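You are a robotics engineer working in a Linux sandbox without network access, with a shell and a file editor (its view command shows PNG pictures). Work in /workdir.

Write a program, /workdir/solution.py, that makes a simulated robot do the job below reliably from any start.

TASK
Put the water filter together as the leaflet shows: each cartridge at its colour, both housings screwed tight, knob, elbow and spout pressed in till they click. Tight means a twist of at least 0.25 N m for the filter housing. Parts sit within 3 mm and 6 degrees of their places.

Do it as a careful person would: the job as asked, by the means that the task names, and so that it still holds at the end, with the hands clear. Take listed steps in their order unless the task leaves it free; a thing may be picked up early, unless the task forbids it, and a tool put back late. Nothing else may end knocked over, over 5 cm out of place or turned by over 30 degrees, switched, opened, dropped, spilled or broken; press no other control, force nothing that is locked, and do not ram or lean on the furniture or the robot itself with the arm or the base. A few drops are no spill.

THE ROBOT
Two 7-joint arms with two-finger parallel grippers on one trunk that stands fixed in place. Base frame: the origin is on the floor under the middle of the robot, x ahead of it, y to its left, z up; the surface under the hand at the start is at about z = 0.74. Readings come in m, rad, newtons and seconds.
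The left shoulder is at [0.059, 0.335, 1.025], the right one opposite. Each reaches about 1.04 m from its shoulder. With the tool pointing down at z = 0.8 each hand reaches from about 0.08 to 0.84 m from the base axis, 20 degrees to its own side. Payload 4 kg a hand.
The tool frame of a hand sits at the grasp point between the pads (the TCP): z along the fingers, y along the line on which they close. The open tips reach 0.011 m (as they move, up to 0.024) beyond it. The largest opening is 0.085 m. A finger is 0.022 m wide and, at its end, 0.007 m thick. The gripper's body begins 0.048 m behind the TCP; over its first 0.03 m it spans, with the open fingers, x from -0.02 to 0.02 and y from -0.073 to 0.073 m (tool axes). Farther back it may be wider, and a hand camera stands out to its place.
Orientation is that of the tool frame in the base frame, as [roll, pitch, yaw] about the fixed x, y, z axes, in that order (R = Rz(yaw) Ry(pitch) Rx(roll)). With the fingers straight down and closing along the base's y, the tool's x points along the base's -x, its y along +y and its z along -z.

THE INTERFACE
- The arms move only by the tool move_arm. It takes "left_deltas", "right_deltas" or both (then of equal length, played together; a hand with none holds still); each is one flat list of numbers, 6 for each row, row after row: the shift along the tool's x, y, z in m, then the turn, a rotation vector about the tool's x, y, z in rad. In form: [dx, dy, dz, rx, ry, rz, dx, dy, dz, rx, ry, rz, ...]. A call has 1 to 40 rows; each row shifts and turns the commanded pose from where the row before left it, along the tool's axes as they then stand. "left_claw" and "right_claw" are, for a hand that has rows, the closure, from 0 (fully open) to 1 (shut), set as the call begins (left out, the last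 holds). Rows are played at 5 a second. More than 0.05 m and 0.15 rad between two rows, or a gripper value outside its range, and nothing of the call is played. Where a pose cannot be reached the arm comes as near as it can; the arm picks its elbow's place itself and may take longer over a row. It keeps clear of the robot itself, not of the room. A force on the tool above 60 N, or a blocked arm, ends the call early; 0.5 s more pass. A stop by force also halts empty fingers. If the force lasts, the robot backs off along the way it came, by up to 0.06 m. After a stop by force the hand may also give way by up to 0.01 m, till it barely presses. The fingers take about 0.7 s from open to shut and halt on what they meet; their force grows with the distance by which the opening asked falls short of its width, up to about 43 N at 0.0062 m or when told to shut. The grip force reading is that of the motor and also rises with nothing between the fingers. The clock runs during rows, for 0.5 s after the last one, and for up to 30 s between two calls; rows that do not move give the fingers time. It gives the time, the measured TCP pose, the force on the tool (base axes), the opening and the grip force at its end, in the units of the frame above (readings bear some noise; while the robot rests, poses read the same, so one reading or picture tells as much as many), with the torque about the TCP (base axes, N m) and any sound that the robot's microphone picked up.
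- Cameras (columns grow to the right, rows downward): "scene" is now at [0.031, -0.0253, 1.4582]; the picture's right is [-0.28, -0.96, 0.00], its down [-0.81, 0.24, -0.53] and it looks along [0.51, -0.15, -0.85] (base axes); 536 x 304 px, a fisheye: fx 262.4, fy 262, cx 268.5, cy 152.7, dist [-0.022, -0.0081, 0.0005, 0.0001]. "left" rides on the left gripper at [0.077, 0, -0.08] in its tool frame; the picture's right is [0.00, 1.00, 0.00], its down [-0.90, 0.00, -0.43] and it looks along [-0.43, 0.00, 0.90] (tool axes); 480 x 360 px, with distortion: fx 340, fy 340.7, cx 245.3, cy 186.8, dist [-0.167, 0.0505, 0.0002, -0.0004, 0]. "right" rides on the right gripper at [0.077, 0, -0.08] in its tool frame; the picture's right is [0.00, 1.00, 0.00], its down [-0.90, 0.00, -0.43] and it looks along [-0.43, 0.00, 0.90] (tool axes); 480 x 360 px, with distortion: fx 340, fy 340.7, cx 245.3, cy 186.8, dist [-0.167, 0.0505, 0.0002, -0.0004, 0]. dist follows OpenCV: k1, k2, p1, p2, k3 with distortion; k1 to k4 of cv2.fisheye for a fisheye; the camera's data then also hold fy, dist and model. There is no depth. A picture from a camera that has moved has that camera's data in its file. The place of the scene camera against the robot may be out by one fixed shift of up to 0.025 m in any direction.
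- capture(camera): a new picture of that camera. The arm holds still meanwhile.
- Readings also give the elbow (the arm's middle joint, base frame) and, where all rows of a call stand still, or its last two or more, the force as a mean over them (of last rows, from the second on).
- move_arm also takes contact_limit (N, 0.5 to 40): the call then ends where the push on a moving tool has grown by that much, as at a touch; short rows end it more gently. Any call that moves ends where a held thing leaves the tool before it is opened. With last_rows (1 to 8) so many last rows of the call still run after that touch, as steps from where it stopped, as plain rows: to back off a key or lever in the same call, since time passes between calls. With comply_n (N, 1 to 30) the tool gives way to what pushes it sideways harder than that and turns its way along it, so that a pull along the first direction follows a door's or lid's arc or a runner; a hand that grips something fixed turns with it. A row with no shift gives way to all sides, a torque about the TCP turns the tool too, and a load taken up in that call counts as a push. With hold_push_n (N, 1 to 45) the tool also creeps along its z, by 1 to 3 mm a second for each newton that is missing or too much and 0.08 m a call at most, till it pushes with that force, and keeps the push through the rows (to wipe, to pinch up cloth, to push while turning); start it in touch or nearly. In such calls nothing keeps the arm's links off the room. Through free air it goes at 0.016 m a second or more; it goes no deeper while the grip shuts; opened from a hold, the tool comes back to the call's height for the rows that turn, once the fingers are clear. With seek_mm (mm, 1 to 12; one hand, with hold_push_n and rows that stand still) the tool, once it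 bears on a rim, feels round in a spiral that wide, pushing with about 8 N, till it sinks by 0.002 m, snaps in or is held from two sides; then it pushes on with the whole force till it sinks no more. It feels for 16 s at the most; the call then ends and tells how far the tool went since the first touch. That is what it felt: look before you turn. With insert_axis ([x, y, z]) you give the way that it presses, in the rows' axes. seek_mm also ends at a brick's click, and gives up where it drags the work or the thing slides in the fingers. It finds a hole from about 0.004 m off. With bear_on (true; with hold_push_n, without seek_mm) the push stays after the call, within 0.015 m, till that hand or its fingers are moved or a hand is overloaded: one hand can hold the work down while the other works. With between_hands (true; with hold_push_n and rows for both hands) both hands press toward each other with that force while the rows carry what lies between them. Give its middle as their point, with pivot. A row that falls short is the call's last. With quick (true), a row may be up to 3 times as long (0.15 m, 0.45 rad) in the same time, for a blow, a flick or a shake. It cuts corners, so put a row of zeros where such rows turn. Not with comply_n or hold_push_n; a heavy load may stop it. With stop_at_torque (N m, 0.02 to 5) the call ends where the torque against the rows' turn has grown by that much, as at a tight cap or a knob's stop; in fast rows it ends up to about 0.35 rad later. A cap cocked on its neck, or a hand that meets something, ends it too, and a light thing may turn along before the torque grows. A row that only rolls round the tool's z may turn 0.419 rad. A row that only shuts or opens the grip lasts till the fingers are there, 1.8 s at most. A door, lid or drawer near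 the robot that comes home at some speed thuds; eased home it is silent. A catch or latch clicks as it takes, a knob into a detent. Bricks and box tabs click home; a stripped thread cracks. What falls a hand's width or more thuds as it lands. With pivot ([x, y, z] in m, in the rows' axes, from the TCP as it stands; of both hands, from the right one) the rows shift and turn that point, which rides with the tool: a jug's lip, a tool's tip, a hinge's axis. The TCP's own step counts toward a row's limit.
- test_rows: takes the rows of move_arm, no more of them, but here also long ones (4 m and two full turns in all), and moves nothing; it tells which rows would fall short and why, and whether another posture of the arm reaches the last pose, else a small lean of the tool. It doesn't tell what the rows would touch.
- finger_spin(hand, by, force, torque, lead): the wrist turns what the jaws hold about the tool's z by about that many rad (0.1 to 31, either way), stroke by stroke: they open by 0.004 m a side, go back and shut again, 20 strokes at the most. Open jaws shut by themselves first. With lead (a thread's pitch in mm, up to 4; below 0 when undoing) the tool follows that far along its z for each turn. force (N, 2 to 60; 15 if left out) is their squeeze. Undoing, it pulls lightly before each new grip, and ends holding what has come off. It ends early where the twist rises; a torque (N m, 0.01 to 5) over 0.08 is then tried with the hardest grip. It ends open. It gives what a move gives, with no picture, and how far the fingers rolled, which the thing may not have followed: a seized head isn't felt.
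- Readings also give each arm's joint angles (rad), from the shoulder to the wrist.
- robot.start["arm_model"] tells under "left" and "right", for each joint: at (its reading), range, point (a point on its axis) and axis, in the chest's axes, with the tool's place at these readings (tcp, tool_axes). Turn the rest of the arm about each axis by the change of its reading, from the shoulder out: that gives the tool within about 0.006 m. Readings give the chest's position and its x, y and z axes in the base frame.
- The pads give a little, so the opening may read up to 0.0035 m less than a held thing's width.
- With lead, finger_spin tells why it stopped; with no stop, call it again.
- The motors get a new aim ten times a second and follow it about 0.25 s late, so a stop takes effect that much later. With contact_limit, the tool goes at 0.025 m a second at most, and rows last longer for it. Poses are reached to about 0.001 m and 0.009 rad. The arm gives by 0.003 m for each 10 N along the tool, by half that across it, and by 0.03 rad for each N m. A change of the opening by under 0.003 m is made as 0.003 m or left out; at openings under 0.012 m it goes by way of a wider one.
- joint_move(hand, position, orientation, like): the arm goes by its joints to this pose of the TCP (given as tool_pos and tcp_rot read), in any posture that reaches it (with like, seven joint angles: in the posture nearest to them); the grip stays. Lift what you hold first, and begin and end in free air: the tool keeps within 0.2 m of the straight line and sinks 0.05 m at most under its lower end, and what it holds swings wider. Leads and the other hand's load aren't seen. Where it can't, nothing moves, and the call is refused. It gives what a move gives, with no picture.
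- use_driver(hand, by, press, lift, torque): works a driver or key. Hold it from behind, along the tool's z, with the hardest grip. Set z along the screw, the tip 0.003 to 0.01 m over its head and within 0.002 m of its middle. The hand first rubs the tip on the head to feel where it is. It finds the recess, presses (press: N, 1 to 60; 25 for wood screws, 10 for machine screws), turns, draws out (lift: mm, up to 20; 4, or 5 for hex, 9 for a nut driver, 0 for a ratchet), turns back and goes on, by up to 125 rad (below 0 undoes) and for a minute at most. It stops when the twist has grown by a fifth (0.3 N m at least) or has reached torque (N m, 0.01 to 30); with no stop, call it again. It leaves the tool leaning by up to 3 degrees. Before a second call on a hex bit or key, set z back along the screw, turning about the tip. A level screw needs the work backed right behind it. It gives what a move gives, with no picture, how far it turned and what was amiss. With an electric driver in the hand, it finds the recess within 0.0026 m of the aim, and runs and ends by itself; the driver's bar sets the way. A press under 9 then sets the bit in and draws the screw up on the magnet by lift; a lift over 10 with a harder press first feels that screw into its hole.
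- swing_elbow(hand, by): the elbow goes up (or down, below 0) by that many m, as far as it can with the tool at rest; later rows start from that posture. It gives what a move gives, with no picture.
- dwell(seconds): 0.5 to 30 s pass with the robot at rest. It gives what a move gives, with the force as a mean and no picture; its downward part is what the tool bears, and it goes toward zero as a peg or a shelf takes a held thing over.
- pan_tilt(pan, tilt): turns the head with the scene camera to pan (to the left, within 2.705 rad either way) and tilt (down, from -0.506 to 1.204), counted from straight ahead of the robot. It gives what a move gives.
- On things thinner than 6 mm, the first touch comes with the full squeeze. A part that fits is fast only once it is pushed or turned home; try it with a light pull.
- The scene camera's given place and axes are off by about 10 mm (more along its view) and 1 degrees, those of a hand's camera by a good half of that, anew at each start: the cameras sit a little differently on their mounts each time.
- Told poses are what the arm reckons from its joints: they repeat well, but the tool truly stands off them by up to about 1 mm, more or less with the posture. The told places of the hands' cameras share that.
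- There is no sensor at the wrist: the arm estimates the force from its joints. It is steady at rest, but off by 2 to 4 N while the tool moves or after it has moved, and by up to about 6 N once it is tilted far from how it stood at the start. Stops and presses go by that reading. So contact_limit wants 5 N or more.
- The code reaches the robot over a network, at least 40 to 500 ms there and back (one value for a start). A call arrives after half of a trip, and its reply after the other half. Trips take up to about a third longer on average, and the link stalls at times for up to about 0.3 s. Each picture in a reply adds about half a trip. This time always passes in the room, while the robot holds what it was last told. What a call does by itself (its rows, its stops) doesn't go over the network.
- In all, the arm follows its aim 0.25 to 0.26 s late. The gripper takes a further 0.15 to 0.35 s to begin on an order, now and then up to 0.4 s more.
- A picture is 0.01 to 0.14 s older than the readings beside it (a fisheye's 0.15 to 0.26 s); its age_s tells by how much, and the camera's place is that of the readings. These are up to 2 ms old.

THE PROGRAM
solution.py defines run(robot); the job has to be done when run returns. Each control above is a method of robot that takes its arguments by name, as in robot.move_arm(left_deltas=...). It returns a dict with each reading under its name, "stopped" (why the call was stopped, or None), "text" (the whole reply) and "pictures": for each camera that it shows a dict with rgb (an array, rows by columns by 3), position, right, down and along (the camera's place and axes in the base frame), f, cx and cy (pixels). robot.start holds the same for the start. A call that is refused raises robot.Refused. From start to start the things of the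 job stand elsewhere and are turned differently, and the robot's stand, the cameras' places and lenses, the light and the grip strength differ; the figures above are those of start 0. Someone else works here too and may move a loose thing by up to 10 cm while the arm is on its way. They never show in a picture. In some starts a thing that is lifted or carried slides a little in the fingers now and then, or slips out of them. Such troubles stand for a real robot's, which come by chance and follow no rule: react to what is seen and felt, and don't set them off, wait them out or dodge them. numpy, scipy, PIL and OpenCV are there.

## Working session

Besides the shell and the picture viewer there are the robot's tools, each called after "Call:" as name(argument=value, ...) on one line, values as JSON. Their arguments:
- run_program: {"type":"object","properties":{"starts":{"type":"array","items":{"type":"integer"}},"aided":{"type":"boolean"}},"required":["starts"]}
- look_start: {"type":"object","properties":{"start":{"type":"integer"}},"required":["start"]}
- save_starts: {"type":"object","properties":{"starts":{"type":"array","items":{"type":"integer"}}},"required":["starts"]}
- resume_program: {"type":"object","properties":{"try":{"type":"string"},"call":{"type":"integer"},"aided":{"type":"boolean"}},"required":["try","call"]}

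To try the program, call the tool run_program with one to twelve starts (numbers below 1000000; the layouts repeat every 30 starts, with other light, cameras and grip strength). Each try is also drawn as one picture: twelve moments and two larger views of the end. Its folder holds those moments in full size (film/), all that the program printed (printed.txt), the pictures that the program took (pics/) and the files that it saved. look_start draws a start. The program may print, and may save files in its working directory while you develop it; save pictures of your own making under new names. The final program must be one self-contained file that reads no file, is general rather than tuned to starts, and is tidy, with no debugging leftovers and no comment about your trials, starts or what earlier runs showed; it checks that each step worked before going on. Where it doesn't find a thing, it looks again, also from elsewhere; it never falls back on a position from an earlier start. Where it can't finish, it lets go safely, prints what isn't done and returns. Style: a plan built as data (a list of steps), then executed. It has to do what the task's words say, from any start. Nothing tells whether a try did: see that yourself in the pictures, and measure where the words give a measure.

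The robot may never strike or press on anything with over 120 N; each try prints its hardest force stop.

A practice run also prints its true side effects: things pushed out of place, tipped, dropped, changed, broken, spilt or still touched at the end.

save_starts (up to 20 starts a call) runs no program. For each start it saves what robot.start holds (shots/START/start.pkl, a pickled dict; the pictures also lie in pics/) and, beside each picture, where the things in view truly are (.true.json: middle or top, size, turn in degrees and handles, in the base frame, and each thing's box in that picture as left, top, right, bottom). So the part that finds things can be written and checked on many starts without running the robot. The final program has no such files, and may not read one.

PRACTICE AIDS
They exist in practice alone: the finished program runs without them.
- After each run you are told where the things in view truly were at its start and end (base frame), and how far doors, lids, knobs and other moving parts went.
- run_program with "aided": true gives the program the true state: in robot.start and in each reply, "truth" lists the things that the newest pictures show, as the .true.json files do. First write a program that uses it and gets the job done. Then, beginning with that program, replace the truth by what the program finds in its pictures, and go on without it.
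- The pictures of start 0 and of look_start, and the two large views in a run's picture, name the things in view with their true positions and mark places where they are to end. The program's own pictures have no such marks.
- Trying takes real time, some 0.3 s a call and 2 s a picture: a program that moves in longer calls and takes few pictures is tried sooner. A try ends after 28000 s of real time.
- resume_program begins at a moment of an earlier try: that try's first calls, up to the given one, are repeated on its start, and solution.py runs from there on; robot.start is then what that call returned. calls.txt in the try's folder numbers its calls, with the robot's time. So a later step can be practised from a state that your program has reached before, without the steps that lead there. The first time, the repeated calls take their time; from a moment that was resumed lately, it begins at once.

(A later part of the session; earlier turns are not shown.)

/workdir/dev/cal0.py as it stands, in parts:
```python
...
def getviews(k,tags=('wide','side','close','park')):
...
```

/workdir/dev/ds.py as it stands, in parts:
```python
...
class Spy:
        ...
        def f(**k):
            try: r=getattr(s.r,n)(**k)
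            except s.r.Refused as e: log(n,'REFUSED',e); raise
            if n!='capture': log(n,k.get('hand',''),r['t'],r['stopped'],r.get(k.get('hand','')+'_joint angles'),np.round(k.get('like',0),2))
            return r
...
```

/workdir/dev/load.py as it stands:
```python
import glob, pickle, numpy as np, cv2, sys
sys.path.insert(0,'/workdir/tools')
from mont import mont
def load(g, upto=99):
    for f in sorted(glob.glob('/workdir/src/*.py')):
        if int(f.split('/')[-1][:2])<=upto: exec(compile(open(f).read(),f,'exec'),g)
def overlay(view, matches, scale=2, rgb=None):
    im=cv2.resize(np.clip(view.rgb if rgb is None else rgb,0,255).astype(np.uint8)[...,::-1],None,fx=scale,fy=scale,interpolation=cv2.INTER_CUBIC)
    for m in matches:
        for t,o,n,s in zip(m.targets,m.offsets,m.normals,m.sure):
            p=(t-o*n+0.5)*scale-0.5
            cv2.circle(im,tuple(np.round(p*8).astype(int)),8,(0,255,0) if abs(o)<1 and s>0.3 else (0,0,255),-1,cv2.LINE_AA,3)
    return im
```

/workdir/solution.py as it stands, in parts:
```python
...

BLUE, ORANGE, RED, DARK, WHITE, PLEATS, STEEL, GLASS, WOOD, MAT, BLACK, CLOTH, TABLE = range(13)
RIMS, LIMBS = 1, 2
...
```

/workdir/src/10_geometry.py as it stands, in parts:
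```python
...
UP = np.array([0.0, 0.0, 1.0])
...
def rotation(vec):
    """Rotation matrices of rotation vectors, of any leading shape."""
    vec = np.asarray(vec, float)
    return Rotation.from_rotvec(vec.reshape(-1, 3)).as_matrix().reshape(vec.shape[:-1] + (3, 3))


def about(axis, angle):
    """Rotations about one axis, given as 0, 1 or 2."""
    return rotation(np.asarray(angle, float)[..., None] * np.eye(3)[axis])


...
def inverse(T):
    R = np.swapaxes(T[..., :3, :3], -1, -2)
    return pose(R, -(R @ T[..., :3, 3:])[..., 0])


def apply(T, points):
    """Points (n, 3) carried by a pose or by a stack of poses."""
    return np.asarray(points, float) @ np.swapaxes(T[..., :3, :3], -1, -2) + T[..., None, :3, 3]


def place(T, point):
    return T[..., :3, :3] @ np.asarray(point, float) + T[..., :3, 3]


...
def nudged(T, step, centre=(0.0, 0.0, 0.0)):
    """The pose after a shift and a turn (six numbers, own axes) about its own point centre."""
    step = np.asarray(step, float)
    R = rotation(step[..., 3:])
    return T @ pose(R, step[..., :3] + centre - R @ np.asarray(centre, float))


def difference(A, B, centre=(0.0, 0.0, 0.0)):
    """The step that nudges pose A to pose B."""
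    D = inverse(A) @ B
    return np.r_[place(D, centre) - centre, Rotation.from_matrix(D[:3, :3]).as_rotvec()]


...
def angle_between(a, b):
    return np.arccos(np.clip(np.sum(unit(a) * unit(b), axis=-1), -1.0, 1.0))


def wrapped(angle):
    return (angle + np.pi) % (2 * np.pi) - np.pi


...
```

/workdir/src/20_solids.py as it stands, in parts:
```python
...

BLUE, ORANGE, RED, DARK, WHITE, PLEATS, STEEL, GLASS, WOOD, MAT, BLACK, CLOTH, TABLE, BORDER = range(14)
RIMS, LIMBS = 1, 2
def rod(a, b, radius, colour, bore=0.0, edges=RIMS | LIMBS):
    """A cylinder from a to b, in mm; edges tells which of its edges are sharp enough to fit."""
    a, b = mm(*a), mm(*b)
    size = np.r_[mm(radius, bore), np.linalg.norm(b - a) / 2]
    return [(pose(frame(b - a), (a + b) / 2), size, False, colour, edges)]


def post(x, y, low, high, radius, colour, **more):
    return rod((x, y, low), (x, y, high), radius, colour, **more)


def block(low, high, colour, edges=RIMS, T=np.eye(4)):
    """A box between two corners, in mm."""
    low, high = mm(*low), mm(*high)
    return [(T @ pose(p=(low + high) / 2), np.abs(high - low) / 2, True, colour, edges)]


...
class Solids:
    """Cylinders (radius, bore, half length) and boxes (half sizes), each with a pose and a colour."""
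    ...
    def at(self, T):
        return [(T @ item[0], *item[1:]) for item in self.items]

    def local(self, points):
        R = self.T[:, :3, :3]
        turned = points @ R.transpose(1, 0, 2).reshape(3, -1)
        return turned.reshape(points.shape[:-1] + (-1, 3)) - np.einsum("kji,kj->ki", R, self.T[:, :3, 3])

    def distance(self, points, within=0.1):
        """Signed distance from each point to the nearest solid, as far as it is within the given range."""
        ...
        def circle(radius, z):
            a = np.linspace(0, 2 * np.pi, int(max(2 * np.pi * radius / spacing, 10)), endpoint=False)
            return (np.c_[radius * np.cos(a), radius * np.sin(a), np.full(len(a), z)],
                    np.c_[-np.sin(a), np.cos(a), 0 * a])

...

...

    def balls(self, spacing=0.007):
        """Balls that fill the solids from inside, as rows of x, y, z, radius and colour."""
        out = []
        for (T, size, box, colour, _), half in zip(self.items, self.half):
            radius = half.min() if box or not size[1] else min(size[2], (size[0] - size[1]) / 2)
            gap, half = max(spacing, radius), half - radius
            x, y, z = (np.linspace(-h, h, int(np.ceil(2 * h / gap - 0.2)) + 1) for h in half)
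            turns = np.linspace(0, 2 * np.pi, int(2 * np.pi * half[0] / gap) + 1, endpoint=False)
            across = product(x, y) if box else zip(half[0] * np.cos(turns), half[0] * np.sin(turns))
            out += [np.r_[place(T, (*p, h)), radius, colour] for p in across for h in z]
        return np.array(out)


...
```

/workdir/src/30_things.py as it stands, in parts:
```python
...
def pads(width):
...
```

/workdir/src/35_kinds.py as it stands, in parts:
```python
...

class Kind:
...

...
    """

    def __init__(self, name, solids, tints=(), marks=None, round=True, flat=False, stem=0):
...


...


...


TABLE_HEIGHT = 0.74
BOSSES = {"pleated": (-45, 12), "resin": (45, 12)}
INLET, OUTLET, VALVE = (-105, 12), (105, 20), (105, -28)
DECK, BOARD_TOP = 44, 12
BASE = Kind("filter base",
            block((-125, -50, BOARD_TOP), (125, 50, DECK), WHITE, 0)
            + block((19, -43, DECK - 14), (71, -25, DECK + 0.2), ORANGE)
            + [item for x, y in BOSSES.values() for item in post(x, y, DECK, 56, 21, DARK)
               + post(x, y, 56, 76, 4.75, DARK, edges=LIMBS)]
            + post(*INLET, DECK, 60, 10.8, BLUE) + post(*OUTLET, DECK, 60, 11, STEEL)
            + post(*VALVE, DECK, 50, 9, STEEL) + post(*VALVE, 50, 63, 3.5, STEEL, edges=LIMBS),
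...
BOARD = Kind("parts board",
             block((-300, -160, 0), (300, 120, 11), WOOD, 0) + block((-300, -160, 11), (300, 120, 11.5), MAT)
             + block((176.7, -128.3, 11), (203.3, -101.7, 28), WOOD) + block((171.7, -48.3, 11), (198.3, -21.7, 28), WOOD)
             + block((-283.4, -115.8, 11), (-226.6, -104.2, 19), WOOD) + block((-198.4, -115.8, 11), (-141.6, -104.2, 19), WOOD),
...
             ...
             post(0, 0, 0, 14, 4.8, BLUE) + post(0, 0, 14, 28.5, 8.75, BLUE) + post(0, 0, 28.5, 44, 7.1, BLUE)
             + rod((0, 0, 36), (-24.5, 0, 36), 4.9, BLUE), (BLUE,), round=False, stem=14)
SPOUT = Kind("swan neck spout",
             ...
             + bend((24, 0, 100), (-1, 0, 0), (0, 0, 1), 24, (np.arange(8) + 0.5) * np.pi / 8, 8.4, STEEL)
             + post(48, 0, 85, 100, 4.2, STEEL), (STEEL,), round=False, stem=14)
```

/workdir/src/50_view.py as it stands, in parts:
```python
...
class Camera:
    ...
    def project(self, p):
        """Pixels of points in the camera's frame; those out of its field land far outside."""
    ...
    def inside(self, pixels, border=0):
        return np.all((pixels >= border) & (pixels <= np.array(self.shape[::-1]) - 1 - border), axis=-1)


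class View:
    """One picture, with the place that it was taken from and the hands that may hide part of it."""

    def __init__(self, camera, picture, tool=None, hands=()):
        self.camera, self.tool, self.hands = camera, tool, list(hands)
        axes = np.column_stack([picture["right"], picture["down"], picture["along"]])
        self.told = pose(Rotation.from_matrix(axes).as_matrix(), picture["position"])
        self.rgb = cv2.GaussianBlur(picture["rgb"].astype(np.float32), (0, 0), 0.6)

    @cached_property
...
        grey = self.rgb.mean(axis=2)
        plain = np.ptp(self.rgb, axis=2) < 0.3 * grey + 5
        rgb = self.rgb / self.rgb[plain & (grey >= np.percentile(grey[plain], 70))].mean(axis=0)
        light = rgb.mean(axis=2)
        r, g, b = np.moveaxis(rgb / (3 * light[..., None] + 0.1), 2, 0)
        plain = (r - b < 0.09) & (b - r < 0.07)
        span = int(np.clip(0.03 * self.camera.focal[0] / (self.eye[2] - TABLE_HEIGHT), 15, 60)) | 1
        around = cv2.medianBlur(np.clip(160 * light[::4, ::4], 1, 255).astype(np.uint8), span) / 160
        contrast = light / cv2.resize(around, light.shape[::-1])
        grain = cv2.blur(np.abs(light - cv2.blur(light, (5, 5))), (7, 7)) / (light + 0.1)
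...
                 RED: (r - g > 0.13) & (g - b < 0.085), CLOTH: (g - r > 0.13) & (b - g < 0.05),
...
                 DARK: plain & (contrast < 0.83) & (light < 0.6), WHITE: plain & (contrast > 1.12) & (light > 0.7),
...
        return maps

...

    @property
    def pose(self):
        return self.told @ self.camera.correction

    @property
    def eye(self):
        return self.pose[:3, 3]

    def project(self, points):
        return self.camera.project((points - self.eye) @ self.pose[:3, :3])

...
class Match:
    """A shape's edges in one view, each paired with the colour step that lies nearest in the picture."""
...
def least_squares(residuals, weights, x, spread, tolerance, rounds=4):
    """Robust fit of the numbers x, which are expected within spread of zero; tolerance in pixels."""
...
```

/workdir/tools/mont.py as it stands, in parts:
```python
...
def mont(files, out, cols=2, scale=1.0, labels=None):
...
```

View /workdir/v/a.png

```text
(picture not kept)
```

```bash
cd /workdir
python3 - <<'E'
p='src/50_view.py'; s=open(p).read()
a=s.index("    @cached_property\n    def tints"); b=s.index("    @property\n    def pose(self)")
s=s[:a]+'''    @cached_property
    def maps(self):
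        """For each colour, how many pixels deep in it each pixel lies; under BORDER, minus the way to a border."""
        grey = self.rgb.mean(axis=2)
        plain = np.ptp(self.rgb, axis=2) < 0.3 * grey + 5
        rgb = self.rgb / self.rgb[plain & (grey >= np.percentile(grey[plain], 70))].mean(axis=0)
        light = rgb.mean(axis=2)
        r, g, b = np.moveaxis(rgb / (3 * light[..., None] + 0.1), 2, 0)
        plain = (r - b < 0.09) & (b - r < 0.07)
        span = int(np.clip(0.03 * self.camera.focal[0] / (self.eye[2] - TABLE_HEIGHT), 15, 60)) | 1
        around = cv2.medianBlur(np.clip(160 * light[::4, ::4], 1, 255).astype(np.uint8), span) / 160
        contrast = light / cv2.resize(around, light.shape[::-1])
        grain = cv2.blur(np.abs(light - cv2.blur(light, (5, 5))), (7, 7)) / (light + 0.1)
        mottled = plain & ((grain > 1.2 * np.median(grain) + 0.008) | (np.abs(contrast - 1) > 0.12))
        smooth = np.clip(200 * np.sqrt(cv2.GaussianBlur(rgb, (0, 0), 0.8)), 0, 255).astype(np.uint8)
        masks = {BLUE: (b - r > 0.09) & (b - g > 0.05), ORANGE: (r - b > 0.22) & (g - b > 0.07),
                 RED: (r - g > 0.13) & (g - b < 0.085), CLOTH: (g - r > 0.13) & (b - g < 0.05),
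                 WOOD: (r - b > 0.055) & (r - b < 0.24), TABLE: np.abs(r - b) < 0.055,
                 DARK: plain & (contrast < 0.83) & (light < 0.6), WHITE: plain & (contrast > 1.12) & (light > 0.7),
                 BLACK: plain & (light < 0.93 * cv2.morphologyEx(light, cv2.MORPH_CLOSE, np.ones((7, 7)))),
                 PLEATS: mottled, STEEL: mottled, BORDER: cv2.Canny(smooth, 10, 22, L2gradient=True) > 0}
        maps = np.zeros((BORDER + 1,) + light.shape, np.int8)
        for colour, mask in masks.items():
            within, without = (cv2.distanceTransform(m.astype(np.uint8), cv2.DIST_L2, 3) for m in (mask, ~mask))
            maps[colour] = np.clip(np.rint(within - without), -127, 127)
        return maps

    def cover(self, solids):
        """The pixels that these solids, or the hands, take up."""
        mask, things = np.zeros(self.camera.shape, np.uint8), Solids(solids + self.hands)
        a = np.arange(12) * np.pi / 6
        drum = np.array([(np.cos(t), np.sin(t), z) for t in a for z in (-1, 0, 1)])
        crate = np.array(list(product((-1, -0.5, 0, 0.5, 1), repeat=3)))
        for T, half, box, colour in zip(things.T, things.half, things.box, things.colour):
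            pixels = self.project(apply(T, (crate if box else drum) * (half + 0.001)))
            pixels = pixels[self.camera.inside(pixels, -300)]
            if len(pixels) > 2 and colour != GLASS:
                cv2.fillConvexPoly(mask, cv2.convexHull(np.rint(pixels).astype(np.int32)), 1)
        return mask > 0

'''+s[b:]
open(p,'w').write(s)
p='src/20_solids.py'; s=open(p).read()
s=s.replace("CLOTH, TABLE = range(13)","CLOTH, TABLE, BORDER = range(14)")
s=s.replace('''    def balls(self, spacing''','''    def contour(self, eyes):
        """A few points on the borders that the cylinders show to each of the eyes (n, 3)."""
        out, quarters = [], np.array([-0.75, -0.25, 0.25, 0.75])
        for (T, (radius, _, half), box, _, edges), e in zip(self.items, self.local(eyes).transpose(1, 2, 0)):
            wide = np.arccos(np.minimum(radius / np.hypot(e[0], e[1]), 1.0))[:, None]
            near, spots = half * np.sign(e[2])[:, None], []
            if edges & LIMBS and half > 0.005:
                spots += [(side * wide, half * (quarters if half > 0.008 else 0 * near)) for side in (-1, 1)]
            if edges & RIMS and radius > 0.007 and not box:
                spots += [(np.arange(8) * np.pi / 4, near), (wide * quarters, -near)]
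            for turn, z in spots:
                a, z = np.broadcast_arrays(np.arctan2(e[1], e[0])[:, None] + turn, z)
                out.append(apply(T, np.stack([radius * np.cos(a), radius * np.sin(a), z], axis=-1)))
        return np.concatenate(out, axis=1)

    def balls(self, spacing''')
open(p,'w').write(s)
p='src/35_kinds.py'; s=open(p).read()
a=s.index("class Kind"); b=s.index("TABLE_HEIGHT")
s=s[:a]+'''class Kind:
    """The shape of a thing, and the coloured balls that it is looked for by.

    A round thing looks the same however it is turned about its own z; a flat one can only stand upright.
    """

    def __init__(self, name, solids, tints=(), marks=None, round=True, flat=False):
        self.name, self.shape, self.round, self.flat = name, Solids(solids), round, flat
        self.balls = self.shape.balls(0.04 if flat else 0.007)
        centres, extent = self.shape.T[:, :3, 3], self.shape.extent
        self.middle = ((centres - extent).min(axis=0) + (centres + extent).max(axis=0)) / 2
        self.probes = Solids(marks).balls(0.022) if marks else self.balls[np.isin(self.balls[:, 4], tints)]
        self.drawn = not self.shape.box.all()


def lines(points, radius, colour):
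    return [item for a, b in zip(points, points[1:]) for item in rod(a, b, radius, colour)]


def oblong(x, y, z):
    return [(x, y, z), (-x, y, z), (-x, -y, z), (x, -y, z), (x, y, z)]


'''+s[b:]
s=s.replace("            (DARK, BLUE, ORANGE), round=False)",'''            marks=[item for x, y in BOSSES.values() for item in post(x, y, 28, 68, 18, DARK)]
            + post(*INLET, 43, 61, 8, BLUE) + rod((22, -34, DECK), (68, -34, DECK), 3, ORANGE)
            + lines([(-45, -34, DECK), (-105, -30, DECK)], 6, WHITE), round=False, flat=True)''')
s=s.replace("             (), round=False)",'''             round=False, flat=True)
LEAFLET_FACE = pose(about(0, -np.pi / 6))
LEAFLET = Kind("leaflet", block((-211, 0, 0), (211, 55, 305), WHITE, 0, LEAFLET_FACE)
               + block((-211, 110, 0), (211, 197, 200), WHITE, 0),
               marks=Solids(lines([(-201, 0, 276), (-201, 0, 12), (201, 0, 12), (201, 0, 276)], 0.3, BLACK)
                            + lines([(-121, 0, 276), (-121, 0, 12)], 0.3, BLACK)
                            + lines([(-40, 0, 276), (-40, 0, 12)], 0.3, BLACK)
                            + lines([(-201, 0, 144), (80, 0, 144), (80, 0, 12)], 0.3, BLACK)
                            + lines([(-140, 0, 130), (-132, 0, 130), (-136, 0, 136)], 3, BLUE)
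                            + lines([(-5, 0, 65), (37, 0, 63)], 2, BLUE)
                            + lines([(146, 0, 55), (160, 0, 55)], 2, ORANGE)).at(LEAFLET_FACE), round=False, flat=True)
TRAY = Kind("tray", block((-115, -150, 0), (115, 150, 30), WOOD) + block((-85, -110, 30), (85, 110, 120), CLOTH, 0),
            marks=lines(oblong(108, 135, 26), 2, WOOD) + lines(oblong(121, 156, 26), 2, TABLE)
            + lines(oblong(25, 35, 50), 10, CLOTH), round=False, flat=True)''')
open(p,'w').write(s)
E
cat > src/55_search.py <<'E'
# ---------------------------------------------------------------- finding things in pictures

class Evidence:
    """Some views, without the parts of them that known things take up."""

    def __init__(self, views, known):
        self.views, self.covered = views, [view.cover(known) for view in views]

    def probe(self, points_from, colours, radii, slack):
        """How well the points have these colours, from 0 to 1, over the views that show them."""
        total, count = 0.25, 1.0
        for view, covered in zip(self.views, self.covered):
            points = points_from(view)
            pixels = view.project(points)
            x, y = np.moveaxis(np.clip(np.rint(pixels), 0, np.array(covered.shape[::-1]) - 1).astype(int), -1, 0)
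            scale = view.camera.focal[0] / np.linalg.norm(points - view.eye, axis=-1)
            lack = (0.8 * radii * scale - view.maps[colours, y, x]) / ((0.6 * radii + slack) * scale + 1)
            shown = view.camera.inside(pixels) & ~covered[y, x]
            total, count = total + shown * np.clip(1 - lack, 0, 1), count + shown
        return total / count

    def agreement(self, kind, T, slack, borders=True):
        """How well each pose of a thing agrees with the pictures, from 0 to 1."""
        centres, colours = apply(T, kind.probes[:, :3]), kind.probes[:, 4].astype(int)
        fits = self.probe(lambda view: centres, colours, kind.probes[:, 3], slack)
        score = np.mean([fits[:, colours == c].mean(axis=1) for c in set(colours)], axis=0)
        if not (borders and kind.drawn):
            return score
        back = inverse(T)
        sharp = self.probe(lambda view: apply(T, kind.shape.contour(place(back, view.eye))), BORDER, 0.0, slack / 2)
        return np.sqrt(score * sharp.mean(axis=1))


def distinct(points, score, gap, most):
    """The numbers of the best scored points that keep a gap between them."""
    order, out = np.argsort(-score), []
    while len(order) and len(out) < most:
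        out.append(order[0])
        order = order[np.linalg.norm(points[order] - points[order[0]], axis=1) > gap]
    return np.array(out)


def guesses(kind, evidence, low, high, chance, count=5000):
    """Poses that put some part of a thing where the pictures show its colour."""
    colour = next(c for c in (BLUE, RED, ORANGE, CLOTH, WHITE, DARK, STEEL) if c in kind.probes[:, 4])
    probes = kind.probes[kind.probes[:, 4] == colour]
    spots = chance.uniform(low, high, (int(np.clip(np.prod(high - low) / 0.008 ** 3, 5000, 150000)), 3))
    fit = evidence.probe(lambda view: spots, colour, probes[:, 3].mean(), 0.004)
    spots = spots[chance.choice(distinct(spots, fit, 0.008, 250), count)]
    lean = np.zeros(count) if kind.flat else chance.choice([0, 0, 0, 1, 1, 2, *chance.uniform(0, 1.3, 3)], count)
    R = about(2, chance.uniform(-np.pi, np.pi, count)) @ about(0, lean * np.pi / 2)
    R = R @ about(2, chance.uniform(-np.pi, np.pi, count))
    return pose(R, spots - (R @ probes[chance.integers(len(probes), size=count), :3, None])[..., 0])


def search(kind, evidence, T, ground, chance, most=4, slack=0.0015):
    """Breeds guessed poses into the few that agree best with the pictures and rest on the ground."""
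    heart = kind.probes[:, :3].mean(axis=0)
    size = np.linalg.norm(kind.probes[:, :3] - heart, axis=1).max() + 0.005

    def rated(T, loose, borders=True):
        if kind.flat:
            T[:, 2, 3] = TABLE_HEIGHT
            return evidence.agreement(kind, T, loose, borders)
        gap = (ground.distance(apply(T, kind.balls[:, :3]), 0.05) - kind.balls[:, 3])[:, kind.bearing].min(axis=1)
        return evidence.agreement(kind, T, loose, borders) - 15 * np.maximum(np.abs(gap) - loose, 0)

    score = rated(T, 0.01, False)
    for step, keep in zip(np.geomspace(0.009, 0.0006, 16), np.geomspace(160, most, 16).astype(int)):
        marks = np.c_[place(T, heart), 0.012 * T[:, :3, 2], (0 if kind.round else 0.012) * T[:, :3, 0]]
        T = np.repeat(T[distinct(marks, score, 0.012, keep)][:, None], max(5, 240 // keep), axis=1)
        change = chance.normal(size=T.shape[:2] + (6,)) * step * chance.uniform(0.2, 1.5, T.shape[:2] + (1,))
        change[:, :, 3:5] *= 0 if kind.flat else chance.random(T.shape[:2] + (1,)) < 0.6
        change[:, -1, 3:] *= 1 if kind.flat else 3 * size / step
        change[:, 0] = 0
        R = rotation(change[..., 3:] / size) @ T[..., :3, :3]
        T = pose(R, place(T, heart) + change[..., :3] - R @ heart)
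        score = rated(T.reshape(-1, 4, 4), max(step, slack)).reshape(T.shape[:2])
        T, score = T[np.arange(len(T)), score.argmax(axis=1)], score.max(axis=1)
    order = np.argsort(-score)
    return T[order], score[order]


def refine(kind, T, views, others, spread, reaches=(4, 3, 2, 2)):
    """Fits a pose to the edges in the views; returns it with the share of its edges that were found."""
    x, share = np.zeros(6), 0.0
    for reach in reaches:
        matches = [Match(view, kind.shape, nudged(T, x, kind.middle), others, reach) for view in views]
        weights = np.concatenate([match.weights for match in matches])
        if len(weights) < 8:
            return T, 0.0

        def residuals(x):
            moved = nudged(T, x, kind.middle)
            return np.concatenate([match.residuals(moved) for match in matches])

        x = least_squares(residuals, weights, x, spread, 0.5 * reach)
        share = np.mean((np.abs(residuals(x)) < 1.2) * np.concatenate([match.sure for match in matches]))
    return nudged(T, x, kind.middle), share


def calibrate(views, base, board, reaches):
    """Fits the cameras' mounts, the base and the board to the edges of these two and of the finger pads."""
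    cameras = list({id(view.camera): view.camera for view in views}.values())
    x = np.r_[np.zeros(7), np.ravel([difference(np.eye(4), camera.correction) for camera in cameras])]
    spread = np.r_[0.02, 0.02, 0.005, 0.05, 0.02, 0.02, 0.05, np.tile([0.006] * 3 + [0.01] * 3, len(cameras))]

    def poses(x):
        mounts = {id(camera): nudged(np.eye(4), step) for camera, step in zip(cameras, x[7:].reshape(-1, 6))}
        return nudged(base, [*x[:3], 0, 0, x[3]]), nudged(board, [*x[4:6], x[2], 0, 0, x[6]]), mounts

    def residuals(x):
        *things, mounts = poses(x)
        return np.concatenate([match.residuals(match.view.tool if k == 2 else things[k],
                                               match.view.told @ mounts[id(match.view.camera)]) for k, match in matches])

    for reach in reaches:
        at_base, at_board, _ = poses(x)
        matches = [(0, Match(view, BASE.shape, at_base, BOARD.shape.at(at_board), reach)) for view in views]
        matches += [(1, Match(view, BOARD.shape, at_board, BASE.shape.at(at_base), reach)) for view in views]
        x = least_squares(residuals, np.concatenate([match.weights for _, match in matches]), x, spread, reach / 2)
        for camera in cameras:
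            camera.correction = poses(x)[2][id(camera)]
    found = np.concatenate([match.sure for _, match in matches]) * (np.abs(residuals(x)) < 1.0)
    return *poses(x)[:2], found.mean()


E
python3 - <<'E'
p='/workdir/src/35_kinds.py'; s=open(p).read()
s=s.replace("round=True, flat=False):","round=True, flat=False, stem=0):")
s=s.replace("        self.drawn =","        self.stem = stem / 1000\n        self.bearing = self.balls[:, 2] > self.stem\n        self.drawn =")
s=s.replace("4.9, BLUE), (BLUE,), round=False)","4.9, BLUE), (BLUE,), round=False, stem=14)").replace("(STEEL,), round=False)","(STEEL,), round=False, stem=14)")
open(p,'w').write(s)
E
cat > dev/t1.py <<'E'
from cal0 import *
import time
def one(k):
    d,cams,V,tr=getviews(k,('wide',)); ch=np.random.default_rng(0); t0=time.process_time()
    ev=Evidence(V,[]); G=guesses(BASE,ev,np.array([.35,-.5,.78]),np.array([.95,.5,.80]),ch)
    T,s=search(BASE,ev,G,None,ch,slack=.008); t1=time.process_time()
    e0=difference(d['S'],T[0])*1000
    B,D,sh=calibrate(V,T[0],T[0],(16,14,12,10,8,6,4,3,2,2)); t2=time.process_time()
    o=f"{k} {np.round(s[:2],2)} {np.round(e0[[0,1,5]])} cal {sh:.2f} {np.round(difference(d['S'],B)[[0,1,2,5]]*1000,1)}"
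    ev=Evidence(V,BOARD.shape.at(D))
    for K,nm,z in((LEAFLET,'leaflet',(.78,.88)),(TRAY,'tray',(.76,.82))):
        G=guesses(K,ev,np.array([.25,-.8,z[0]]),np.array([1.1,.8,z[1]]),ch); T,s=search(K,ev,G,None,ch)
        t=[t for t in tr if nm in t['name']]
        if t:
            t=t[0]; R=pose(about(2,np.radians(t['yaw']+(90 if nm=='tray' else 0))),[*t['centre'][:2],.74])@pose(p=[0,-.0992 if nm=='leaflet' else 0,0]); e=difference(R,T[0])*1000
            if nm=='tray': e[5]=wrapped(e[5]/500)*500
            o+=f" {nm} {np.round(s[:2],2)} {np.round(e[[0,1,5]])}"
        else: o+=f" {nm} {np.round(s[:2],2)} none"
    return o+f" t {t1-t0:.1f} {t2-t1:.1f} {time.process_time()-t2:.1f}"
if __name__=='__main__':
    for o in Pool(2).imap(one,list(map(int,sys.argv[1:])) or range(30)): print(o,flush=True)
E
cd dev; export OMP_NUM_THREADS=1 OPENBLAS_NUM_THREADS=1; time python3 t1.py
```

```text
0 [0.62 0.46] [  7.  -7. -11.] cal 0.80 [ 0.9  0.3  1.1 -0.5] leaflet [0.57 0.37] [ 0.  2. -3.] tray [0.59 0.59] [-11. -12. -76.] t 1.2 0.8 7.7
1 [0.68 0.51] [ 4. -2. 20.] cal 0.79 [-0.3  0.6  1.7 -1.7] leaflet [0.56 0.45] [ -2.   2. -11.] tray [0.45 0.44] [-18.   8. 137.] t 1.3 0.8 7.4
2 [0.54 0.4 ] [-12.  -4. -44.] cal 0.79 [ 0.7 -1.1 -0.3  3.4] leaflet [0.46 0.4 ] [ -247.   -23. -2036.] tray [0.4 0.4] [ -48.   10. -176.] t 1.2 0.8 7.2
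3 [0.64 0.5 ] [  1.  -6. -53.] cal 0.78 [ 0.2 -0.   0.  -2. ] leaflet [0.49 0.48] [1. 0. 1.] tray [0.42 0.42] [-27.   9. 185.] t 1.2 0.8 6.6
4 [0.63 0.46] [ -6.   2. -21.] cal 0.77 [-0.6  0.4 -0.4 -4.6] leaflet [0.51 0.35] [ 0.  2. -7.] tray [0.45 0.44] [-10.  -1.  52.] t 1.3 0.8 7.1
5 [0.57 0.49] [  0.   0. -14.] cal 0.80 [ 1.1  1.5 -1.   3.8] leaflet [0.5  0.38] [2. 2. 7.] tray [0.47 0.47] [ -32.    3. -126.] t 1.3 0.8 7.1
6 [0.71 0.48] [-3. -1. -5.] cal 0.79 [ 0.1  0.1  1.1 -1.6] leaflet [0.55 0.37] [ 2.  0. 11.] tray [0.62 0.62] [ -2.   2. -16.] t 1.3 0.8 7.2
7 [0.63 0.46] [ -4.  -3. -21.] cal 0.79 [ 0.5  0.   0.5 -2. ] leaflet [0.6  0.48] [2. 0. 6.] tray [0.51 0.51] [ -1.  -3. -11.] t 1.3 0.9 7.2
8 [0.68 0.48] [-3. -3. 16.] cal 0.78 [-1.2  0.5 -1.1 -2.4] leaflet [0.56 0.48] [ -1.   2. -14.] tray [0.54 0.54] [ -5. -12.  28.] t 1.2 0.8 6.4
9 [0.6  0.47] [ -2.  -0. -10.] cal 0.77 [-2.8  1.  -1.5 -3.9] leaflet [0.57 0.4 ] [-2.  1. -4.] tray [0.56 0.55] [-4. -5. 22.] t 1.2 0.8 6.3
10 [0.68 0.45] [-1.  5.  4.] cal 0.80 [ 0.8  1.6 -0.7  3.3] leaflet [0.43 0.39] [ 4.  3. 19.] tray [0.42 0.42] [ -31.    6. -339.] t 1.2 0.8 6.5
11 [0.61 0.48] [  1.  -5. -27.] cal 0.75 [ 1.  -0.7  0.7  3.5] leaflet [0.46 0.4 ] [-0. -0.  5.] tray [0.56 0.56] [-4.  3. -4.] t 1.2 0.8 6.9
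12 [0.7  0.47] [ 0. -2. -3.] cal 0.74 [-1.   2.4 -5.7 -1.8] leaflet [0.46 0.45] [-473.  -96. -302.] tray [0.55 0.54] [-3. -7. 47.] t 1.2 0.8 6.6
13 [0.67 0.47] [-1.  3.  5.] cal 0.76 [ 1.6  0.9 -0.8  1.4] leaflet [0.53 0.4 ] [2. 0. 2.] tray [0.48 0.48] [-20.  -2. -91.] t 1.2 0.8 6.7
14 [0.64 0.47] [ 1. -2. -4.] cal 0.74 [ 1.4  1.1 -3.1  2.6] leaflet [0.46 0.42] [ -252.   -16. -2095.] tray [0.54 0.53] [-7. -4. 31.] t 1.1 0.8 6.6
15 [0.63 0.42] [-1.  1. 22.] cal 0.78 [ 0.2  0.2 -2.6  0.7] leaflet [0.48 0.43] [ 0. -1. -3.] tray [0.57 0.57] [-7. -2. 27.] t 1.1 0.8 6.1
16 [0.68 0.48] [-5. -8.  0.] cal 0.81 [-0.1 -0.3  0.5 -0.2] leaflet [0.59 0.44] [-1. -0.  5.] tray [0.55 0.55] [-1. -0. 21.] t 1.3 0.9 7.0
17 [0.69 0.48] [ 1. -3. -3.] cal 0.78 [ 1.6 -0.5  1.3  0.5] leaflet [0.57 0.48] [ 0. -1.  5.] tray [0.52 0.5 ] [-5. -3. 18.] t 1.3 0.9 7.3
18 [0.66 0.44] [-7. -1. -1.] cal 0.77 [ 1.  -1.6  0.6  5.3] leaflet [0.48 0.39] [ -254.   -35. -2004.] tray [0.55 0.54] [-5.  1. 13.] t 1.2 0.8 7.1
19 [0.62 0.47] [ -2.   2. -23.] cal 0.81 [-0.2  0.8 -1.9 -2.1] leaflet [0.41 0.41] [-420.  -26. -771.] tray [0.55 0.55] [-5. -6. 22.] t 1.2 0.8 6.2
20 [0.64 0.52] [ -3.   1. -12.] cal 0.79 [ 0.3 -1.1 -0.9  4.1] leaflet [0.45 0.43] [-0. -2. 20.] tray [0.37 0.37] [-652.  120.  -49.] t 1.3 0.8 7.7
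21 [0.66 0.47] [-1.  5.  9.] cal 0.73 [ 1.1 -0.6  0.3  5.5] leaflet [0.6  0.46] [ 0. -1.  2.] tray [0.56 0.56] [-4. -1. 20.] t 1.3 0.9 6.5
22 [0.69 0.45] [ 5. -3.  6.] cal 0.78 [ 0.8  0.1 -0.4 -0.1] leaflet [0.56 0.49] [ 1.  0. 13.] tray [0.5 0.5] [  8.   7. 403.] t 1.2 0.8 7.1
23 [0.63 0.44] [ -6.   0. -24.] cal 0.75 [-1.3 -0.7 -2.6  2.2] leaflet [0.58 0.48] [-2. -0. -6.] tray [0.61 0.61] [ -5.   2. -55.] t 1.3 1.0 5.9
24 [0.66 0.46] [ -6.   0. -31.] cal 0.82 [-0.6  1.  -0.8  1.7] leaflet [0.52 0.43] [-2.  2. -7.] tray [0.44 0.44] [-22.  10. 253.] t 1.2 0.8 6.6
25 [0.67 0.44] [-7.  1.  0.] cal 0.81 [ 0.6  0.3 -0.2  2. ] leaflet [0.47 0.43] [ -244.   -27. -1991.] tray [0.39 0.39] [ -39.    5. -279.] t 1.2 0.8 6.5
26 [0.63 0.48] [  4.   4. -11.] cal 0.77 [ 0.3 -0.2 -0.1  4.2] leaflet [0.45 0.39] [1. 1. 3.] tray [0.5 0.5] [-2. -2. 13.] t 1.2 0.8 6.6
27 [0.6  0.44] [  2.  -5. -17.] cal 0.75 [-1.3 -0.2  0.2  0.8] leaflet [0.6  0.48] [ -3.   5. -25.] tray [0.52 0.51] [-17.  -8. 158.] t 1.2 0.8 7.1
28 [0.61 0.45] [-2. -3. 12.] cal 0.83 [ 0.6 -0.2  0.7  1.7] leaflet [0.58 0.44] [ -1.   4. -14.] tray [0.59 0.59] [-11. -12. -68.] t 1.3 0.9 6.8
29 [0.65 0.49] [ 2. -2. 14.] cal 0.76 [ 1.4 -0.1  1.2  1.1] leaflet [0.48 0.4 ] [ -250.   -22. -2057.] tray [0.57 0.57] [-3. -0. 46.] t 1.3 0.9 6.2
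real	2m17.892s
user	4m21.712s
sys	0m5.279s
```

```bash
cd /workdir/dev; cat > t2.py <<'E'
from cal0 import *
import time
GROUND=block((-500,-1500,700),(1500,1500,740),TABLE,0)
def near(T,spread,ch,n=4000): return nudged(T,ch.normal(size=(n,6))*spread)
def one(k):
    d,cams,V,tr=getviews(k,('wide','side','close')); ch=np.random.default_rng(0); t0=time.process_time()
    W=[v for v in V if v.tag=='wide']; ev=Evidence(W,[]); G=guesses(BASE,ev,np.array([.35,-.5,.78]),np.array([.95,.5,.80]),ch)
    T,s=search(BASE,ev,G,None,ch,slack=.008)
    B,D,sh=calibrate(W,T[0],T[0],(16,14,12,10,8,6,4,3,2,2))
    known=BOARD.shape.at(D)+BASE.shape.at(B); o=f"{k}"; out={}
    ev=Evidence(W,known); T,s=search(LEAFLET,ev,near(D@pose(p=[0,.15,0]),[.04,.025,0,0,0,.06],ch),None,ch); L=T[0]
    t=[t for t in tr if 'leaflet' in t['name']][0]; R=pose(about(2,np.radians(t['yaw'])),[*t['centre'][:2],.74])@pose(p=[0,-.0992,0]); o+=f" leaf {s[0]:.2f} {np.round(difference(R,L)[[0,1,5]]*1000)}"
    B,D,sh=calibrate(V,B,D,(4,3,2,2)); o+=f" base {np.round(difference(d['S'],B)[[0,1,2,5]]*1000,1)}"
    known=BOARD.shape.at(D)+BASE.shape.at(B)+LEAFLET.shape.at(L); ev=Evidence(V,known)
    G=guesses(TRAY,ev,np.array([.25,-.8,.76]),np.array([1.1,.8,.82]),ch); T,s=search(TRAY,ev,G,None,ch); Y=T[0]
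    t=[t for t in tr if 'tray' in t['name']][0]; R=pose(about(2,np.radians(t['yaw']+90)),[*t['centre'][:2],.74]); e=difference(R,Y)*1000; e[5]=wrapped(e[5]/500)*500; o+=f" tray {s[0]:.2f} {np.round(e[[0,1,5]])}"
    ground=GROUND+known+TRAY.shape.at(Y)[:1]; cover=[i for i in BASE.shape.at(B)[1:]]+LEAFLET.shape.at(L)+TRAY.shape.at(Y)[1:]
    c=apply(D,[[-.45,-.3,0],[.45,.32,.11]]); lo,hi=c.min(0),c.max(0); parts=[]
    for K in (RESIN,HOUSING,HOUSING,SEAL,SEAL,KNOB,ELBOW,PLEATED,SPOUT,CENTRER,CENTRER):
        ev=Evidence(V,cover); T,s=search(K,ev,guesses(K,ev,lo,hi,ch),Solids(ground),ch)
        F=[refine(K,t,V,ground,[.003]*3+[.1,.1,1e-6 if K.round else .1]) for t in T[:2]]
        P=F[0][0]; parts.append((K.name,P)); cover=cover+K.shape.at(P); ground=ground+K.shape.at(P)
        t=min([t for t in tr if t['name']==K.name],key=lambda t:np.linalg.norm(t['centre']-place(P,K.middle)))
        e=(place(P,K.middle)-t['centre'])*1000; tilt=np.degrees(angle_between(P[:3,2],UP)); 
        if K in(SEAL,CENTRER) : tilt=min(tilt,180-tilt)
        if K is KNOB: tilt=min(tilt,180-tilt)
        yaw=0 if K.round else np.degrees(wrapped(np.arctan2(P[1,0],P[0,0])-np.radians(t['yaw'])))
        rec=(K.name,np.round(s[:2],2),round(F[0][1],2),round(F[1][1],2),np.round(e,1),round(tilt-t['tilt']),round(yaw)); out.setdefault(K.name,[]).append(rec)
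        if np.linalg.norm(e)>3 or abs(tilt-t['tilt'])>8 or abs(yaw)>10: o+='\n     '+' '.join(map(str,rec))
    pickle.dump(dict(B=B,D=D,L=L,Y=Y,parts=parts,out=out,cor={h:c.correction for h,c in cams.items()}),open(f'/workdir/data/fit{k}.pkl','wb'))
    return o+f" t {time.process_time()-t0:.0f}"
if __name__=='__main__':
    for o in Pool(2).imap(one,list(map(int,sys.argv[1:])) or range(30)): print(o,flush=True)
E
export OMP_NUM_THREADS=1 OPENBLAS_NUM_THREADS=1; time python3 t2.py 0 2 3 12 14 21
```

```text
0 leaf 0.57 [ 0.  3. -7.] base [-0.4  0.1  0.6  1. ] tray 0.61 [ -11.   -8. -119.]
     valve knob [0.72 0.7 ] 0.89 0.81 [ 1.8 -0.2 -2. ] -8 0
     pleated cartridge [0.45 0.41] 0.24 0.17 [  -3.  -135.3    4. ] 92 0
     swan neck spout [0.53 0.52] 0.19 0.23 [  7.5 364.2  10.1] 173 6 t 53
2 leaf 0.41 [ 0. -1.  0.] base [-0.5 -0.8 -1.   1. ] tray 0.44 [-75.  40. 486.]
     resin cartridge [0.63 0.62] 0.89 0.33 [-2.7 -2.5 18.1] 167 0
     valve knob [0.75 0.7 ] 0.97 0.65 [ 0.3  0.4 -3.5] 2 0
     inlet elbow [0.65 0.64] 0.46 0.34 [-1.6 11.6 10.1] -33 160
     pleated cartridge [0.42 0.42] 0.27 0.19 [ 41.8 165.5  -2.5] 98 0
     swan neck spout [0.47 0.45] 0.23 0.22 [ -70.6 -101.9  -19.5] 87 75 t 53
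3 leaf 0.49 [1. 0. 1.] base [ 0.2  0.1 -0.6  0.2] tray 0.47 [-22.   4. 167.]
     resin cartridge [0.58 0.57] 0.34 0.27 [  0.4   4.8 -10. ] 2 0
     pleated cartridge [0.6  0.45] 0.5 0.12 [-3.6  1.3 -0.3] 6 0
     swan neck spout [0.5  0.48] 0.19 0.27 [ -41.4 -283.4  -26.6] 92 64 t 53
12 leaf 0.47 [-2.  2.  3.] base [-1.   0.3 -1.  -1.9] tray 0.54 [ -4.   2. -14.]
     resin cartridge [0.59 0.59] 0.31 0.83 [-1.4  2.9  2.8] 106 0
     valve knob [0.75 0.72] 1.0 1.0 [-0.  -1.2 -3.4] 2 0
     pleated cartridge [0.42 0.41] 0.15 0.13 [ 18.1 159.4  22.3] 147 0
     swan neck spout [0.53 0.47] 0.2 0.15 [ -39.4 -415.   -15.5] -1 9 t 50
14 leaf 0.42 [ 3.  2. 12.] base [ 0.7  0.   0.2 -1.1] tray 0.55 [-9. 11. 21.]
     filter housing [0.7  0.67] 0.54 0.67 [-45.  -74.4   1.8] -1 0
     filter housing [0.64 0.6 ] 0.54 0.35 [-51.   23.    3.4] -3 0
     valve knob [0.68 0.68] 0.45 0.84 [ 34.4 -63.4  21.6] 28 0
     inlet elbow [0.53 0.53] 0.26 0.26 [-43.6  77.2 -14.2] 23 -143
     swan neck spout [0.46 0.46] 0.21 0.23 [ -44.1 -284.4  -20.8] 88 67 t 53
21 leaf 0.60 [-0. -0.  2.] base [ 0.2 -0.2 -0.9 -0.8] tray 0.56 [-7. -2. 38.]
     valve knob [0.75 0.74] 1.0 1.0 [ 0.9  0.8 -4.4] 5 0
     swan neck spout [0.47 0.46] 0.16 0.27 [  -7.9 -289.    -8.6] 89 97 t 53
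real	2m44.990s
user	5m14.591s
sys	0m1.396s
```

```bash
cd /workdir/dev; cat > ov.py <<'E'
from cal0 import *
def kinds(): return {K.name:K for K in (RESIN,HOUSING,SEAL,KNOB,ELBOW,PLEATED,SPOUT,CENTRER)}
def crops(k,name,n=4,half=.075,which=0):
    d,cams,V,tr=getviews(k,('wide','side','close')); f=pickle.load(open(f'/workdir/data/fit{k}.pkl','rb'))
    for h in cams: cams[h].correction=f['cor'][h]
    c=np.array([t for t in tr if name in t['name']][which]['centre']); out=[]
    vs=sorted([v for v in V if v.camera.inside(v.project(c),20) and not v.cover([])[tuple(v.project(c).astype(int)[::-1])]],key=lambda v:np.linalg.norm(v.eye-c))[:n]
    for v in vs:
        p=v.project(c); r=half*340/np.linalg.norm(v.eye-c); s=150/r; M=np.array([[s,0,150-s*p[0]],[0,s,150-s*p[1]]])
        im=cv2.warpAffine(np.clip(v.rgb*1.15,0,255).astype(np.uint8)[...,::-1],M,(300,300),flags=cv2.INTER_CUBIC)
        for nm,P in f['parts']:
            m=Match(v,kinds()[nm].shape,P,[],2)
            for t,o,nn,su in zip(m.targets,m.offsets,m.normals,m.sure):
                q=M@np.r_[t-o*nn,1]; cv2.circle(im,tuple(np.round(q*8).astype(int)),8,(0,255,0) if abs(o)<1.2 and su>.3 else (0,0,255),-1,cv2.LINE_AA,3)
        out.append(im)
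    return out+[np.zeros((300,300,3),np.uint8)]*(n-len(out))
if __name__=='__main__':
    ims=[];lab=[]
    for a in sys.argv[1:]:
        k,nm,*r=a.split(':'); ims+=crops(int(k),nm,3,float(r[0]) if r else .075,int(r[1]) if len(r)>1 else 0); lab+=[a]*3
    mont(ims,'/workdir/v/a.png',6,1,lab)
E
python3 ov.py 14:housing:.12 2:elbow:.04 21:knob:.025 3:resin 3:pleated 21:spout:.09 12:elbow:.035 0:knob:.025
```

```text
(no output)
```

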